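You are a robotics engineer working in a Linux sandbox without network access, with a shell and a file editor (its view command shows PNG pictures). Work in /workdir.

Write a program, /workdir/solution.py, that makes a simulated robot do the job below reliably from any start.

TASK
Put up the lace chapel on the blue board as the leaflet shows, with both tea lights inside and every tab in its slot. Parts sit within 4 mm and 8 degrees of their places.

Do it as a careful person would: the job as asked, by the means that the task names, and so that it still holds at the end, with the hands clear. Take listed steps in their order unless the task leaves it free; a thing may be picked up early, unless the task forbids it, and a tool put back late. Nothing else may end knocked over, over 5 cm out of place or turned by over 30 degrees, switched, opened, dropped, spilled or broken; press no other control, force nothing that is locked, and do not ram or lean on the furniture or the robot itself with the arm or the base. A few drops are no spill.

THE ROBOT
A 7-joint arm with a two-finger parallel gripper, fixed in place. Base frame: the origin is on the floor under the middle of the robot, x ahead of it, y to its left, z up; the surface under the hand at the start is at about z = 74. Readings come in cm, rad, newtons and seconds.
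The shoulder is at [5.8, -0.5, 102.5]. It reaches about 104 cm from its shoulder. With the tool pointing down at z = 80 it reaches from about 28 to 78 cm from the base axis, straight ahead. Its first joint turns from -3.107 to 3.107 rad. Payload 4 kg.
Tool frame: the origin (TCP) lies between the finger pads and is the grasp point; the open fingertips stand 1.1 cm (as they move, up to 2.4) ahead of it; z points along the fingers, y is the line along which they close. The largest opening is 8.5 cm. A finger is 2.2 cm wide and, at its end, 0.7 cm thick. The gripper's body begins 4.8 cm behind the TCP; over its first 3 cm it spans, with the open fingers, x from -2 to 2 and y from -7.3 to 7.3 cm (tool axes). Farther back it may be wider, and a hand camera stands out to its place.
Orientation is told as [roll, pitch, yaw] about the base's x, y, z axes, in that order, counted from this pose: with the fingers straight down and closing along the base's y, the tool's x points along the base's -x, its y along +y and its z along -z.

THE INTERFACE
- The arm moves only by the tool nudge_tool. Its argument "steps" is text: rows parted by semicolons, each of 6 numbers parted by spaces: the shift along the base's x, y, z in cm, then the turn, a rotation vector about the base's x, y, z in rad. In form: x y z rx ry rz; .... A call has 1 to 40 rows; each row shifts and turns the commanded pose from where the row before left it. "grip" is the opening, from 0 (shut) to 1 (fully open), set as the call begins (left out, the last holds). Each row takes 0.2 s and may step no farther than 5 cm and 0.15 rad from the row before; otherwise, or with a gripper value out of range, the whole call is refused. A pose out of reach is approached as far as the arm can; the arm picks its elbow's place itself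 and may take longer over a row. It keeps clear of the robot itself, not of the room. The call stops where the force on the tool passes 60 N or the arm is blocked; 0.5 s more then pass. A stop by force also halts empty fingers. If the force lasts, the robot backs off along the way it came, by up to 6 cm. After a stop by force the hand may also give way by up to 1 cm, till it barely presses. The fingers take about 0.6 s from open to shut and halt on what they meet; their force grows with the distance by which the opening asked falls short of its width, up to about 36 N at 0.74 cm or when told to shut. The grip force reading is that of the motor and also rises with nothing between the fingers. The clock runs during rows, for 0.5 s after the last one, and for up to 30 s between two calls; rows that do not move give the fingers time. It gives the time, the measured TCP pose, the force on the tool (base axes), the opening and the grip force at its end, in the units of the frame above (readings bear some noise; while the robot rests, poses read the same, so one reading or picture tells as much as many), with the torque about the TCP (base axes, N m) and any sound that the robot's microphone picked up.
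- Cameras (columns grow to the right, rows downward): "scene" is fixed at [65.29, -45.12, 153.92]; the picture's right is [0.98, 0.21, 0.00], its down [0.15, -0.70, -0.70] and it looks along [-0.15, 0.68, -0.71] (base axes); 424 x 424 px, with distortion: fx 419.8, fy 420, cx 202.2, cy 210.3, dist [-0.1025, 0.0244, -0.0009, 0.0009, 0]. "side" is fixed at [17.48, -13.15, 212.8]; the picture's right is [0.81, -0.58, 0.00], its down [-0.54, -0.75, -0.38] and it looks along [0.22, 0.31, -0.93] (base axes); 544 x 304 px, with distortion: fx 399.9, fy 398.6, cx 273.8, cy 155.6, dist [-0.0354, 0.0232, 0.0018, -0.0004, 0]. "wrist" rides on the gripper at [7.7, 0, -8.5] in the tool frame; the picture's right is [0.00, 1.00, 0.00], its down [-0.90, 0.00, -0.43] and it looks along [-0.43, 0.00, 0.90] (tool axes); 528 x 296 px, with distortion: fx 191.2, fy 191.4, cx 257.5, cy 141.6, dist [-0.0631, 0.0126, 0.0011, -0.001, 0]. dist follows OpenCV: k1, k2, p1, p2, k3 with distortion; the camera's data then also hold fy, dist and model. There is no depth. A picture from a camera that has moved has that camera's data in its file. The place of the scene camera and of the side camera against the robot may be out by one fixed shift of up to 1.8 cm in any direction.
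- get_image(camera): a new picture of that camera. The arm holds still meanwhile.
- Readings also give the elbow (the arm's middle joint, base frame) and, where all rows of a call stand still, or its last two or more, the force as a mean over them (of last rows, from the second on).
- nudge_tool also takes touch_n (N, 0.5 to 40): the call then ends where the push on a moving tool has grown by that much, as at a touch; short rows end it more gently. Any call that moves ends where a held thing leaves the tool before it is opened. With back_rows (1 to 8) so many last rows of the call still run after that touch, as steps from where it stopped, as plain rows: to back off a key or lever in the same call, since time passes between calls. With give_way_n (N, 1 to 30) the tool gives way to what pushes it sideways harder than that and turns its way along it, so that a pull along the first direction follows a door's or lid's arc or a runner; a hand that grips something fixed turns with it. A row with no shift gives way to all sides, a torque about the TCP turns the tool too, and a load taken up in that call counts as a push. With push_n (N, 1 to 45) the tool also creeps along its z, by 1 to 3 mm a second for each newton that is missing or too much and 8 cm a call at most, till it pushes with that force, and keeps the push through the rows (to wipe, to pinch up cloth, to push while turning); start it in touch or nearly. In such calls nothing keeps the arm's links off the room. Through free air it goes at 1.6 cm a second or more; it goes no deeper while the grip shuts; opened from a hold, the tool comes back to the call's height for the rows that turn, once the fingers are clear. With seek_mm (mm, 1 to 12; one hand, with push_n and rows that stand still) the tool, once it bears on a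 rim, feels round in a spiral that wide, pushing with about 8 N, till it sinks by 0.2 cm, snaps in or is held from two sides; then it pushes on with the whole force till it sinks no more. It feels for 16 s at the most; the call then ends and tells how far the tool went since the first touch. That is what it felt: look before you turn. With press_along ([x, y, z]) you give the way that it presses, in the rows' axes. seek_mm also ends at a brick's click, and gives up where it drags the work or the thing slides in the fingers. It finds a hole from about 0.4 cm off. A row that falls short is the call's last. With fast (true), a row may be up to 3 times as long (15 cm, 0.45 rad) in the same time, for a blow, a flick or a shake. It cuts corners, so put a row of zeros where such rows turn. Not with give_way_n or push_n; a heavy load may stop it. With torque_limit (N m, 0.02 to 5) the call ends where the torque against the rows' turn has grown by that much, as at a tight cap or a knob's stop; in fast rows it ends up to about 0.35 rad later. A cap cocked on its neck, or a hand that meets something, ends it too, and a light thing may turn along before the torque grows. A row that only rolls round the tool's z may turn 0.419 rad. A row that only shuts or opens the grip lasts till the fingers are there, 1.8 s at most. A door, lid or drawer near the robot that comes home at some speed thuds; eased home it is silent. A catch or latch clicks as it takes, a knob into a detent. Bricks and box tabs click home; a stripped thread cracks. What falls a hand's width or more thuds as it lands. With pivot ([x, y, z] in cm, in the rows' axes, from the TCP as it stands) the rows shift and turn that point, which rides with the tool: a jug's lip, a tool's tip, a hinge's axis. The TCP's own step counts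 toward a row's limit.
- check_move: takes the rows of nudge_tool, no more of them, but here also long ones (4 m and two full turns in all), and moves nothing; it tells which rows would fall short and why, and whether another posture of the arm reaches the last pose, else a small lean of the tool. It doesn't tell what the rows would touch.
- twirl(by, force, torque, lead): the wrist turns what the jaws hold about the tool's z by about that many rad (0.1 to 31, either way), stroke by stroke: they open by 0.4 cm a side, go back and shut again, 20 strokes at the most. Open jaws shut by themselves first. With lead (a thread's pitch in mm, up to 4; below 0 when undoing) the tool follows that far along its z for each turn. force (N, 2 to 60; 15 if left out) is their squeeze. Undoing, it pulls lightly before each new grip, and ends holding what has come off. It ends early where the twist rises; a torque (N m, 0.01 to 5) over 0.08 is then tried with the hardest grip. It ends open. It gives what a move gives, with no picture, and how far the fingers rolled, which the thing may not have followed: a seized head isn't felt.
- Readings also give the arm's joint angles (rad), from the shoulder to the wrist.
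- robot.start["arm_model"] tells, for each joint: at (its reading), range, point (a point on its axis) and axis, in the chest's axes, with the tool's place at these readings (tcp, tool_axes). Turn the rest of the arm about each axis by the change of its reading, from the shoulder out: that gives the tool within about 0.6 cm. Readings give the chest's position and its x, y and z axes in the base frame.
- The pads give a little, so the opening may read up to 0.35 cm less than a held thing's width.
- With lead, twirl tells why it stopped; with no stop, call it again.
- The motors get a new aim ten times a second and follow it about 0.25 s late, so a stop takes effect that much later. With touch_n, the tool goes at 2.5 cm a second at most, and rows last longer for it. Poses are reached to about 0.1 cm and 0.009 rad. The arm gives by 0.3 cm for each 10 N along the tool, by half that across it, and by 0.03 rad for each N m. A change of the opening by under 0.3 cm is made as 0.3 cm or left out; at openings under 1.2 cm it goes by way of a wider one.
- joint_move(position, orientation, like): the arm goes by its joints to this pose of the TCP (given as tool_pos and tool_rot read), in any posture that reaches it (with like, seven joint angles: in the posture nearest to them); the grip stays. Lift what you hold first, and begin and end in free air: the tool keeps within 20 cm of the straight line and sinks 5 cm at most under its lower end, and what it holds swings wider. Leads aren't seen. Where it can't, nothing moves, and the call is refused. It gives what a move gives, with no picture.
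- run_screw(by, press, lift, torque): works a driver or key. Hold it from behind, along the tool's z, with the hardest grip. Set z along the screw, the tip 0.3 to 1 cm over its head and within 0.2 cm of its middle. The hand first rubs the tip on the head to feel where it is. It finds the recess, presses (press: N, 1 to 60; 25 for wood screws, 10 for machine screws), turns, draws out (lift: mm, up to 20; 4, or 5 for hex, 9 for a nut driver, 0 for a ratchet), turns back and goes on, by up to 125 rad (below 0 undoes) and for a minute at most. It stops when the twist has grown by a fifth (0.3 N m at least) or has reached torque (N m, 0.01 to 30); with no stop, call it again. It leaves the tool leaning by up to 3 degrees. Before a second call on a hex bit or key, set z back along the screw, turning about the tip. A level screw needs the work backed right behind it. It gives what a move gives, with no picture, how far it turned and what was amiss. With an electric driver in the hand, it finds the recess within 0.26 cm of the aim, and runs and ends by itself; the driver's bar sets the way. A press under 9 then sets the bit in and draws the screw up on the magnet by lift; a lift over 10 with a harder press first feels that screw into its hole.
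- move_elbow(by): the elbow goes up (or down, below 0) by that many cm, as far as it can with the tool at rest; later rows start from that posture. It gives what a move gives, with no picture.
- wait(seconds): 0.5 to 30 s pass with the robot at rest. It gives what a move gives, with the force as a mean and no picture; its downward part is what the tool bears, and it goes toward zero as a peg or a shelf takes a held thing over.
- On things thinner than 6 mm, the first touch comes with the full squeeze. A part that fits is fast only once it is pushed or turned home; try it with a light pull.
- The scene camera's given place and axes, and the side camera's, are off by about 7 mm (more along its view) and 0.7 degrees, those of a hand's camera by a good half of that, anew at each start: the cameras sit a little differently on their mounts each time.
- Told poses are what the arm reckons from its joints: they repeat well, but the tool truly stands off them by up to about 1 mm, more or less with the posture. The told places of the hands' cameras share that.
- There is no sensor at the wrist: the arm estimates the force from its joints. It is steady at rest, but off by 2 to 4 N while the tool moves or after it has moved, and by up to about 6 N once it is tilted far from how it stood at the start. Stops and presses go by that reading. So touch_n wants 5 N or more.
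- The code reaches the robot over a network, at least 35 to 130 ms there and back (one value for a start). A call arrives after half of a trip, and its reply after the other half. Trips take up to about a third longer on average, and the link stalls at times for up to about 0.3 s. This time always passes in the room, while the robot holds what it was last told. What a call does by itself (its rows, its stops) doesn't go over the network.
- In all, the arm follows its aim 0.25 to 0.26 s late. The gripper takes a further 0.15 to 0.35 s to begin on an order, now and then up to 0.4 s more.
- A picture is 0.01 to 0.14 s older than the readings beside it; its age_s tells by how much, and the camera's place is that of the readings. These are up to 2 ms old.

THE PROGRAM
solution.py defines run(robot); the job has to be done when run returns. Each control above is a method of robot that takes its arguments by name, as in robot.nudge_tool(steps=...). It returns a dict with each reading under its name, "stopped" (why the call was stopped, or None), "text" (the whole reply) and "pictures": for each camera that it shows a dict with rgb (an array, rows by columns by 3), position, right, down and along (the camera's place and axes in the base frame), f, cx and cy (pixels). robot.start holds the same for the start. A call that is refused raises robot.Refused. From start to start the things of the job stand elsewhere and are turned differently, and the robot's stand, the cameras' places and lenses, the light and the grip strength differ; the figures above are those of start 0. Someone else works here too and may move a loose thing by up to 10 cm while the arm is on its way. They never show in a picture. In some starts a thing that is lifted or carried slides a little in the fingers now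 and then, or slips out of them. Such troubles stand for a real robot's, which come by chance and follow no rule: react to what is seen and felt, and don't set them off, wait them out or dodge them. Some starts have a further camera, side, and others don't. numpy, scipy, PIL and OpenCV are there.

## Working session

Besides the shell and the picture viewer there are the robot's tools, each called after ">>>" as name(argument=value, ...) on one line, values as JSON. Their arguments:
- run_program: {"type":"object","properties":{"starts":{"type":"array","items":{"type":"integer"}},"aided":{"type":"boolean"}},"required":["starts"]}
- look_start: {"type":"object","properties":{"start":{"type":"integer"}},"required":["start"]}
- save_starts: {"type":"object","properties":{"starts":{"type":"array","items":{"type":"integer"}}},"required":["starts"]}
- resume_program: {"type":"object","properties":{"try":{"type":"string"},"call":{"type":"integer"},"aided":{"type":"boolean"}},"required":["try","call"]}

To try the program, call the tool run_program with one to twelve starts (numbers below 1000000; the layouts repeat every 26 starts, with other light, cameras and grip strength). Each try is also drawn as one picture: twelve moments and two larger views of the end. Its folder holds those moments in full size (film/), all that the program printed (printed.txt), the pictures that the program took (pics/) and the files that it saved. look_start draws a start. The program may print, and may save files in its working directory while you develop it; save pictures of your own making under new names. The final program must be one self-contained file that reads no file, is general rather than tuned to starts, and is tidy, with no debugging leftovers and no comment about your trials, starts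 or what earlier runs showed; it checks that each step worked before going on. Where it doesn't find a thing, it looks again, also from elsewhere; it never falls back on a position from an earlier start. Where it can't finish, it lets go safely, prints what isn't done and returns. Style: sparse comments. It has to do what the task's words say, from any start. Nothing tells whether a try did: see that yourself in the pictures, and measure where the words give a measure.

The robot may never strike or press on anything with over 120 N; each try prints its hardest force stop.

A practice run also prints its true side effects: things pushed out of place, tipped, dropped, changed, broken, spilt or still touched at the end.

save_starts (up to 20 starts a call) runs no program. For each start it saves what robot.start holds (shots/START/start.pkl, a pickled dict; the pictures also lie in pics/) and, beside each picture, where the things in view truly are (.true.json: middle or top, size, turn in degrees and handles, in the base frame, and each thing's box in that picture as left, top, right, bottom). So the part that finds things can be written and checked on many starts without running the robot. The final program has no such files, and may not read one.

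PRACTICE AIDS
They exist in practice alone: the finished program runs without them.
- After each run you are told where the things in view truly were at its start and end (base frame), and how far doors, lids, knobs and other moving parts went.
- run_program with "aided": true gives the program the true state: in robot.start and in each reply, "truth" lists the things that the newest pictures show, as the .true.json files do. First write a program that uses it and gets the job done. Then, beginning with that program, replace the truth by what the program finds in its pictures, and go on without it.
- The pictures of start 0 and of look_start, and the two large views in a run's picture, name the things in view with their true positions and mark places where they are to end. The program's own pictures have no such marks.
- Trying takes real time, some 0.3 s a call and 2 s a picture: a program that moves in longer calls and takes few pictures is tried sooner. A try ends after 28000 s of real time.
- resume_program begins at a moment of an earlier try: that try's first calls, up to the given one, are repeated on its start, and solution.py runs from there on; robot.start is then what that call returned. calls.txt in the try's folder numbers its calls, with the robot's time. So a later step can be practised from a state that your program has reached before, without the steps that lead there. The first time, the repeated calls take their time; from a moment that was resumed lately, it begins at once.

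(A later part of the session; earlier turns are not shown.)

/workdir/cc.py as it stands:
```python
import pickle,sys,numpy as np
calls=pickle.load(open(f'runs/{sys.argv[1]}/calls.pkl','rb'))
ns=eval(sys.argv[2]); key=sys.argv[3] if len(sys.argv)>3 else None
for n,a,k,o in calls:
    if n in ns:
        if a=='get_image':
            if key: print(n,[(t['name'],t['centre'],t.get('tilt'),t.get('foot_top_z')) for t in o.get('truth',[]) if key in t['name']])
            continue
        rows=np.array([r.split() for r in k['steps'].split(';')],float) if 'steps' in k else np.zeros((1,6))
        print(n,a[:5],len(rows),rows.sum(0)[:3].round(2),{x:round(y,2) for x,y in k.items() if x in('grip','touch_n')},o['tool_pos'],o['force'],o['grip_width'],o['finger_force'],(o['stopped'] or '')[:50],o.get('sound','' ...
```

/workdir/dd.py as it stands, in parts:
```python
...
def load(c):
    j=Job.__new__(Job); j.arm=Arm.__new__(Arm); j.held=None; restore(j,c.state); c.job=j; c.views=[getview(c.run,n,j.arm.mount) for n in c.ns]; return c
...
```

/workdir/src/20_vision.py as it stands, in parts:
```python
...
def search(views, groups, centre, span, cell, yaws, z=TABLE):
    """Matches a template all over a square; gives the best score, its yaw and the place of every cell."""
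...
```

```bash
cd /workdir; python3 rs.py '021*'
```

```text
# 021_start10
51 tea light: F [83 te 0.81 114° z1.2] [101 te 0.80 100° z1.1] R16:pinch3.55>board g3.26 ELSEWHERE [139 te 0.51 4° z2.1] [169 te 0.45 8° z2.2] [201 te 0.72 104° z3.3] [218 te 0.62 106° z3.3] [249 te 0.50 109° z3.5] !262 tea light is not to be found! [281 te 0.51 6° z2.1] [311 te 0.73 89° z3.2] [327 te 0.74 96° z3.2] R9:pinch3.55>board g3.26 [366 te 1.62 6° z1.9] R0:pinch3.55>board g3.26 [403 te 1.68 8° z1.8] R0:pinch3.55>board g3.44 [441 te 1.73 5° z1.6] R0:pinch3.55>board g3.26 [480 te 1.68 7° z1.6] R0:pinch3.55>board g3.18 [520 te 1.72 6° z1.6] R0:pinch3.55>board g3.26 [559 te 1.65 7° z1.6] R1:pinch3.55>board g3.15 [600 te 1.74 6° z1.6] R1:pinch3.55>board g3.26 [641 te 1.61 7° z1.7] R2:pinch3.55>board g3.26 !650 a pose was out of reach! [684 te 1.61 7° z1.6] R3:pinch3.55>board g3.15 [723 te 1.59 8° z1.6] R2:pinch3.55>board g3.11 !731 fingers did not get tea light! [748 te 1.61 7° z1.6] R3:pinch3.55>board g3.18 [786 te 1.63 6° z1.6] R3:pinch3.55>board g3.15 [828 te 1.56 8° z2.0] R0:pinch3.55>board g3.29 [864 te 1.55 7° z1.6] R3:pinch3.55>board g3.18 [908 te 1.56 6° z1.7] R0:pinch3.55>board g3.26 [946 te 1.49 7° z1.6] R3:pinch3.55>board g3.15 [985 te 1.62 5° z1.6] R2:pinch3.55>board g3.11 !992 fingers did not get tea light! [1008 te 1.63 6° z1.6] R4:pinch3.55>board g3.18 [1048 te 1.61 11° z2.0] R4:pinch3.55>board g3.26 [1083 te 1.59 12° z1.8] R5:pinch3.55>board g3.15 [1121 te 1.54 11° z2.1] R0:pinch3.55>board g3.26 [1157 te 1.60 6° z1.6] R2:pinch3.55>board g3.15 [1202 te 1.60 9° z2.0] R0:pinch3.55>board g3.29 [1238 te 1.63 7° z1.8] R0:pinch3.55>board g3.26 [1274 te 1.62 6° z1.6] R4:pinch3.55>board g3.18 [1312 te 1.68 10° z2.1] R0:pinch3.55>board g3.26 GAVE
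1332 gable: F [1363 ga 1.37 0° z0.6]
1408 gable: F [1438 ga 1.39 0° z0.6]
1521 tall wall: F [1553 ta 1.73 99° z2.1] R27:pinch5>deck g5.0 [1591 ta 1.78 90° z1.9] R12:scoop>board g0.22 t2 [1656 ta 1.46 0° z0.7]
1737 roof: F [1767 ro 1.67 0° z1.8] R0:face>board g0.22 [1806 ro 1.58 0° z6.4]
1806 spire: F [1838 sp 1.45 96° z3.8] R214:pinch1.45>board [1854 sp 1.54 94° z3.7] R181:pinch1.45>board GAVE
1854 fence: t5
1949 fence: F [1981 fe 0.81 0° z0.1] [1999 fe 1.09 0° z0.4]
2125 fir: F [2156 fi 1.39 90° z1.7] R28:pinch3.74>deck g3.4 !2164 fingers did not get fir! [2180 fi 1.39 91° z1.9] R28:pinch3.74>deck g3.81 !2188 held thing left tool! [2207 fi 1.42 89° z1.7] R34:pinch3.74>deck g3.37 !2214 fingers did not get fir! [2231 fi 1.39 90° z1.7] R35:pinch4.6>deck g4.29 !2239 fingers did not get fir! [2255 fi 1.36 91° z1.8] R83:pinch2>deck [2273 fi 1.41 91° z1.9] R43:pinch2>deck g1.96 [2313 fi 1.46 91° z1.9] R12:scoop>board g0.22 t1 [2359 fi 1.12 0° z0.5]
# 021_start13
97 gable: F [131 ga 1.12 0° z0.7]
158 gable: F [188 ga 1.34 0° z0.7]
213 long wall: F [243 lo 1.03 34° z1.7] R69:scoop>rack PUSH [265 lo 1.08 22° z1.9] R4:face>board g1.27 !272 fingers did not get long wall! [288 lo 0.97 23° z1.8] R6:face>board g1.27 !294 fingers did not get long wall! [310 lo 0.98 22° z1.7] R7:face>board g1.27 !316 fingers did not get long wall! [332 lo 0.97 22° z1.7] R8:face>board g1.27 !338 fingers did not get long wall! [354 lo 1.01 158° z7.8] R1001:face>board
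354 long wall: MOVED !356 wide rack was moved! [372 lo 1.69 19° z1.8] R25:scoop>board g0.36 ELSEWHERE ELSEWHERE t2 [447 lo 1.41 7° z1.3] R2:face>board g0.24 t1 [491 lo 1.44 0° z0.6]
491 long wall: ELSEWHERE ELSEWHERE ELSEWHERE ELSEWHERE ELSEWHERE ELSEWHERE ELSEWHERE !507 wide rack is not to be seen!
507 long wall: ELSEWHERE MOVED !511 wide rack was moved! GAVE
511 tall wall: F [543 ta 1.36 0° z0.6]
656 tall wall: F [686 ta 1.40 90° z4.3] [704 ta 1.44 90° z4.3] R92:face>board PUSH [728 ta 1.73 90° z1.9] R27:pinch5>deck g5.04 [770 ta 1.75 90° z2.0] R13:scoop>board g0.24 t6 [856 ta 0.51 180° z13.6] [887 ta 0.90 87° z5.6] [903 ta 0.99 88° z5.7] R15:face>rack g0.24 t1 [947 ta 1.39 7° z-0.6] R2:face>board g0.24 t30 !1157 tall wall does not go into its! [1191 ta 0.72 89° z2.2] [1208 ta 0.89 93° z2.7] [1226 ta 1.11 94° z2.8] R26:pinch5>deck g4.63 !1234 fingers did not get tall wall! [1252 ta 0.94 91° z2.1] [1272 ta 0.94 92° z2.4] [1290 ta 0.95 92° z2.4] [1307 ta 0.93 91° z2.4] R27:pinch5>deck g4.63 !1314 fingers did not get tall wall! [1330 ta 0.95 91° z2.3] R28:pinch5>deck g4.72 !1338 fingers did not get tall wall! [1356 ta 1.13 92° z2.4] R28:pinch5>deck g4.68 !1363 fingers did not get tall wall! [1379 ta 1.11 92° z2.4] R29:pinch5>deck g4.51 !1386 fingers did not get tall wall! [1402 ta 1.16 91° z2.1] R29:pinch5>deck g4.68 !1410 fingers did not get tall wall! [1426 ta 1.12 91° z2.1] R29:pinch5>deck g4.75 !1433 fingers did not get tall wall! GAVE
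1433 roof: F [1466 ro 1.83 0° z0.0]
1466 roof: ELSEWHERE
1569 fence: F [1600 fe 1.44 59° z1.5] R28:pinch5.8>deck g5.8 [1641 fe 1.87 88° z1.9] R13:scoop>board g0.24 t1 [1684 fe 0.33 54° z3.6] [1714 fe 0.98 88° z0.1] [1730 fe 0.97 96° z0.2] R1000:face>board
1730 fence: t14 !1867 fence does not go into its slo! [1903 fe 1.04 92° z1.0] R13:scoop>board g0.0 !1913 fingers did not get fence! [1931 fe 1.01 92° z1.0] R14:scoop>board g0.0 !1939 fingers did not get fence! [1956 fe 0.95 92° z1.1] [1973 fe 0.98 92° z0.8] R71:pinch4.3>deck [1989 fe 1.04 0° z0.4] [2007 fe 1.01 91° z0.9] R1000:face>board
2007 fence: t14 !2148 fence does not go into its slo! [2181 fe 1.02 91° z0.8] R1000:face>board [2197 fe 1.02 0° z0.3] [2214 fe 0.94 94° z0.9] [2232 fe 1.03 91° z0.9] R13:scoop>board g0.0 !2242 fingers did not get fence! [2261 fe 1.01 94° z1.0] R46:scoop>board g0.0 !2270 fingers did not get fence! [2287 fe 0.98 99° z0.9] R1000:face>board
2287 fence: t14 !2425 fence does not go into its slo! [2459 fe 1.02 100° z0.9] R1000:face>board [2475 fe 1.03 0° z0.4] [2493 fe 0.99 89° z0.8] R1000:face>board
2493 fence: t14 !2631 fence does not go into its slo! [2663 fe 1.00 92° z0.2] R1000:face>board [2680 fe 1.04 0° z0.3] [2698 fe 0.96 91° z0.0] R1000:face>board
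2698 fence: t14 !2835 fence does not go into its slo! GAVE
2852 fir: ELSEWHERE MOVED !2856 wide rack was moved!
2856 fir: ELSEWHERE ELSEWHERE ELSEWHERE g1.27 !2871 fingers did not get fir! [2888 fi 1.19 10° z0.6] R0:face>board g0.24 ELSEWHERE ELSEWHERE ELSEWHERE t30 !3142 fir does not go into its slot! [3174 fi 1.29 90° z0.1] R27:pinch3.74>deck g3.48 !3182 fingers did not get fir! [3199 fi 1.33 90° z0.0] R28:pinch2.7>deck !3205 held thing left tool! [3221 fi 1.37 90° z0.1] R28:pinch3.74>deck g3.36 !3229 fingers did not get fir! [3245 fi 1.28 90° z0.0] R29:pinch2.7>deck g2.35 !3253 fingers did not get fir! [3269 fi 1.32 91° z0.1] R35:pinch3.74>deck g3.4 !3278 fingers did not get fir! [3294 fi 1.34 91° z0.1] R36:pinch2.7>deck g2.35 !3302 fingers did not get fir! [3318 fi 1.33 90° z0.1] R36:pinch3.74>deck g3.44 !3326 fingers did not get fir! GAVE
# 021_start5
177 long wall: F [210 lo 1.42 0° z0.6]
265 tall wall: F [296 ta 1.36 90° z4.2] [313 ta 1.39 90° z4.4] R128:face>board
313 tall wall: t1 [356 ta 1.45 90° z4.3] R129:scoop>board
356 tall wall: t1 [400 ta 1.46 90° z4.3] R138:face>rack [417 ta 1.49 90° z4.4] R139:face>rack g1.44 !424 fingers did not get tall wall! [440 ta 1.51 90° z4.3] R139:face>rack [456 ta 1.44 90° z4.3] R139:face>rack g1.32 !463 fingers did not get tall wall! [479 ta 1.58 90° z4.3] R134:face>rack [496 ta 1.64 90° z4.3] R134:face>rack g1.27 !503 fingers did not get tall wall! [521 ta 1.49 90° z4.3] R136:face>rack [538 ta 1.57 90° z4.3] R136:face>rack g1.27 !545 fingers did not get tall wall! [561 ta 1.59 90° z4.3] R137:face>rack [577 ta 1.50 90° z4.4] R10:face>rack g0.24 t30 !831 tall wall does not go into its! [858 ta 1.38 44° z2.8] R7:face>rack g0.24 t1 [900 ta 1.33 0° z0.6]
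927 roof: F [961 ro 1.87 0° z-0.0]
961 spire: F [992 sp 1.63 109° z3.6] [1011 sp 1.67 110° z3.6] R113:pinch1.45>board
1011 roof: [1053 sp 1.50 109° z3.6] R38:pinch1.45>board g1.48 ELSEWHERE ELSEWHERE ELSEWHERE [1099 sp 1.51 3° z11.9]
1127 fence: F [1157 fe 0.98 0° z0.2] R0:face>board g0.24 t1 [1200 fe 0.85 11° z21.3] [1218 fe 0.81 116° z20.1] [1234 fe 0.69 67° z18.1] [1266 fe 0.97 90° z1.0] R11:scoop>board g0.0 !1275 fingers did not get fence! [1293 fe 0.92 90° z1.2] [1313 fe 0.97 93° z0.8] R1000:face>board
1313 fence: t14 !1458 fence does not go into its slo! [1494 fe 1.07 90° z0.9] R38:scoop>board g0.0 !1503 fingers did not get fence! [1521 fe 1.05 89° z1.0] R45:scoop>board !1522 a pose was out of reach! [1540 fe 1.05 90° z1.0] R1000:face>board [1559 fe 1.10 3° z0.4] [1577 fe 1.05 90° z1.1] R1000:face>board
1577 fence: t1 [1625 fe 1.00 89° z1.0] R11:scoop>board g0.0 !1635 fingers did not get fence! [1654 fe 1.08 89° z1.1] R1000:face>board
1654 fence: t14 !1797 fence does not go into its slo! [1833 fe 1.04 91° z1.1] R1000:face>board [1851 fe 1.10 3° z0.4] [1870 fe 1.05 90° z1.0] R1000:face>board
1870 fence: t14 !2013 fence does not go into its slo! [2048 fe 1.07 89° z1.0] R1000:face>board [2066 fe 1.06 3° z0.4] [2085 fe 0.96 89° z1.1] R1000:face>board
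2085 fence: t14 !2229 fence does not go into its slo! [2267 fe 1.09 89° z1.1] R12:scoop>board g0.0 !2277 fingers did not get fence! GAVE
2307 fir: F [2340 fi 1.34 24° z1.5] R27:face>board g0.24 ELSEWHERE t3 [2413 fi 0.98 0° z0.5]
2413 fir: F [2443 fi 1.87 90° z0.1] R27:pinch3.74>deck g3.48 !2451 fingers did not get fir! [2467 fi 1.85 90° z0.1] R27:pinch3.74>deck g3.48 !2474 fingers did not get fir! [2491 fi 1.89 90° z0.1] R28:pinch2.7>deck g2.71 !2498 held thing left tool! [2517 fi 1.89 90° z0.1] R28:pinch2.7>deck g2.44 !2524 fingers did not get fir! [2541 fi 1.87 90° z0.1] R35:pinch3.74>deck g3.4 !2549 fingers did not get fir! [2566 fi 1.89 90° z0.1] R35:pinch3.74>deck g3.52 !2574 fingers did not get fir! [2591 fi 1.90 89° z0.0] R36:pinch2.7>deck g2.35 !2599 fingers did not get fir! [2615 fi 1.90 90° z0.1] R28:pinch2>deck g1.99 [2655 fi 1.31 90° z1.9] R12:scoop>board g0.24 t1 [2698 fi 1.15 0° z0.5]
# 021_start8
51 tea light: F [83 te 2.09 4° z0.0] [100 te 2.25 0° z-0.0]
100 tea light: F [131 te 1.07 51° z1.2] R2:pinch3.55>board g3.23 [171 te 1.27 90° z3.4] R10:pinch3.55>board g3.17 [207 te 1.70 3° z1.7]
230 gable: F [262 ga 1.29 0° z0.7]
262 gable: !271 part left tool! [291 ga 1.55 102° z2.2] R29:pinch6.6>deck g6.6 [332 ga 1.68 91° z2.0] R12:scoop>board g0.23 t2 [397 ga 1.52 0° z0.6]
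424 long wall: F [454 lo 1.72 91° z2.1] R28:pinch6.6>deck g6.53 !462 held thing left tool! [482 lo 1.65 88° z1.8] R42:pinch6.6>deck g6.53 !488 held thing left tool! [507 lo 1.51 91° z2.0] R34:pinch6.6>deck g6.57 [546 lo 1.65 91° z2.0] R12:scoop>board g0.23 t1 [594 lo 1.68 0° z0.6]
594 long wall: F [627 lo 1.74 90° z1.9] R28:pinch6.6>deck g6.53 !637 held thing left tool! [658 lo 1.80 92° z2.0] R29:pinch6.6>deck g6.53 [695 lo 1.63 91° z2.0] R13:scoop>board g0.23 t1 [740 lo 1.54 0° z0.7]
740 tall wall: F [771 ta 1.17 18° z1.5] R19:face>rack g0.23 t8 [881 ta 1.55 0° z0.6]
908 tall wall: F [937 ta 1.14 90° z4.2] R26:scoop>board g0.23 t19 [1125 ta 1.62 0° z0.6]
1125 tall wall: F [1155 ta 1.73 90° z1.9] R27:pinch5>deck g5.02 [1197 ta 1.69 90° z1.9] R12:scoop>board g0.23 t1 [1241 ta 1.56 3° z0.6]
1266 roof: F [1297 ro 1.85 12° z1.5] R0:face>board g0.23 [1338 ro 1.63 0° z6.4]
1338 spire: F [1369 sp 1.48 23° z1.3] R0:pinch1.45>board g1.49 [1407 sp 1.60 3° z11.9]
1521 fir: F [1550 fi 1.79 90° z1.9] R20:scoop>board g0.23 t4 [1625 fi 1.22 0° z0.6]
1625 fir: F [1655 fi 1.76 89° z1.8] R48:pinch2>deck g1.95 [1695 fi 1.61 90° z1.9] R12:scoop>board g0.23 !1705 a pose was out of reach! GAVE
```

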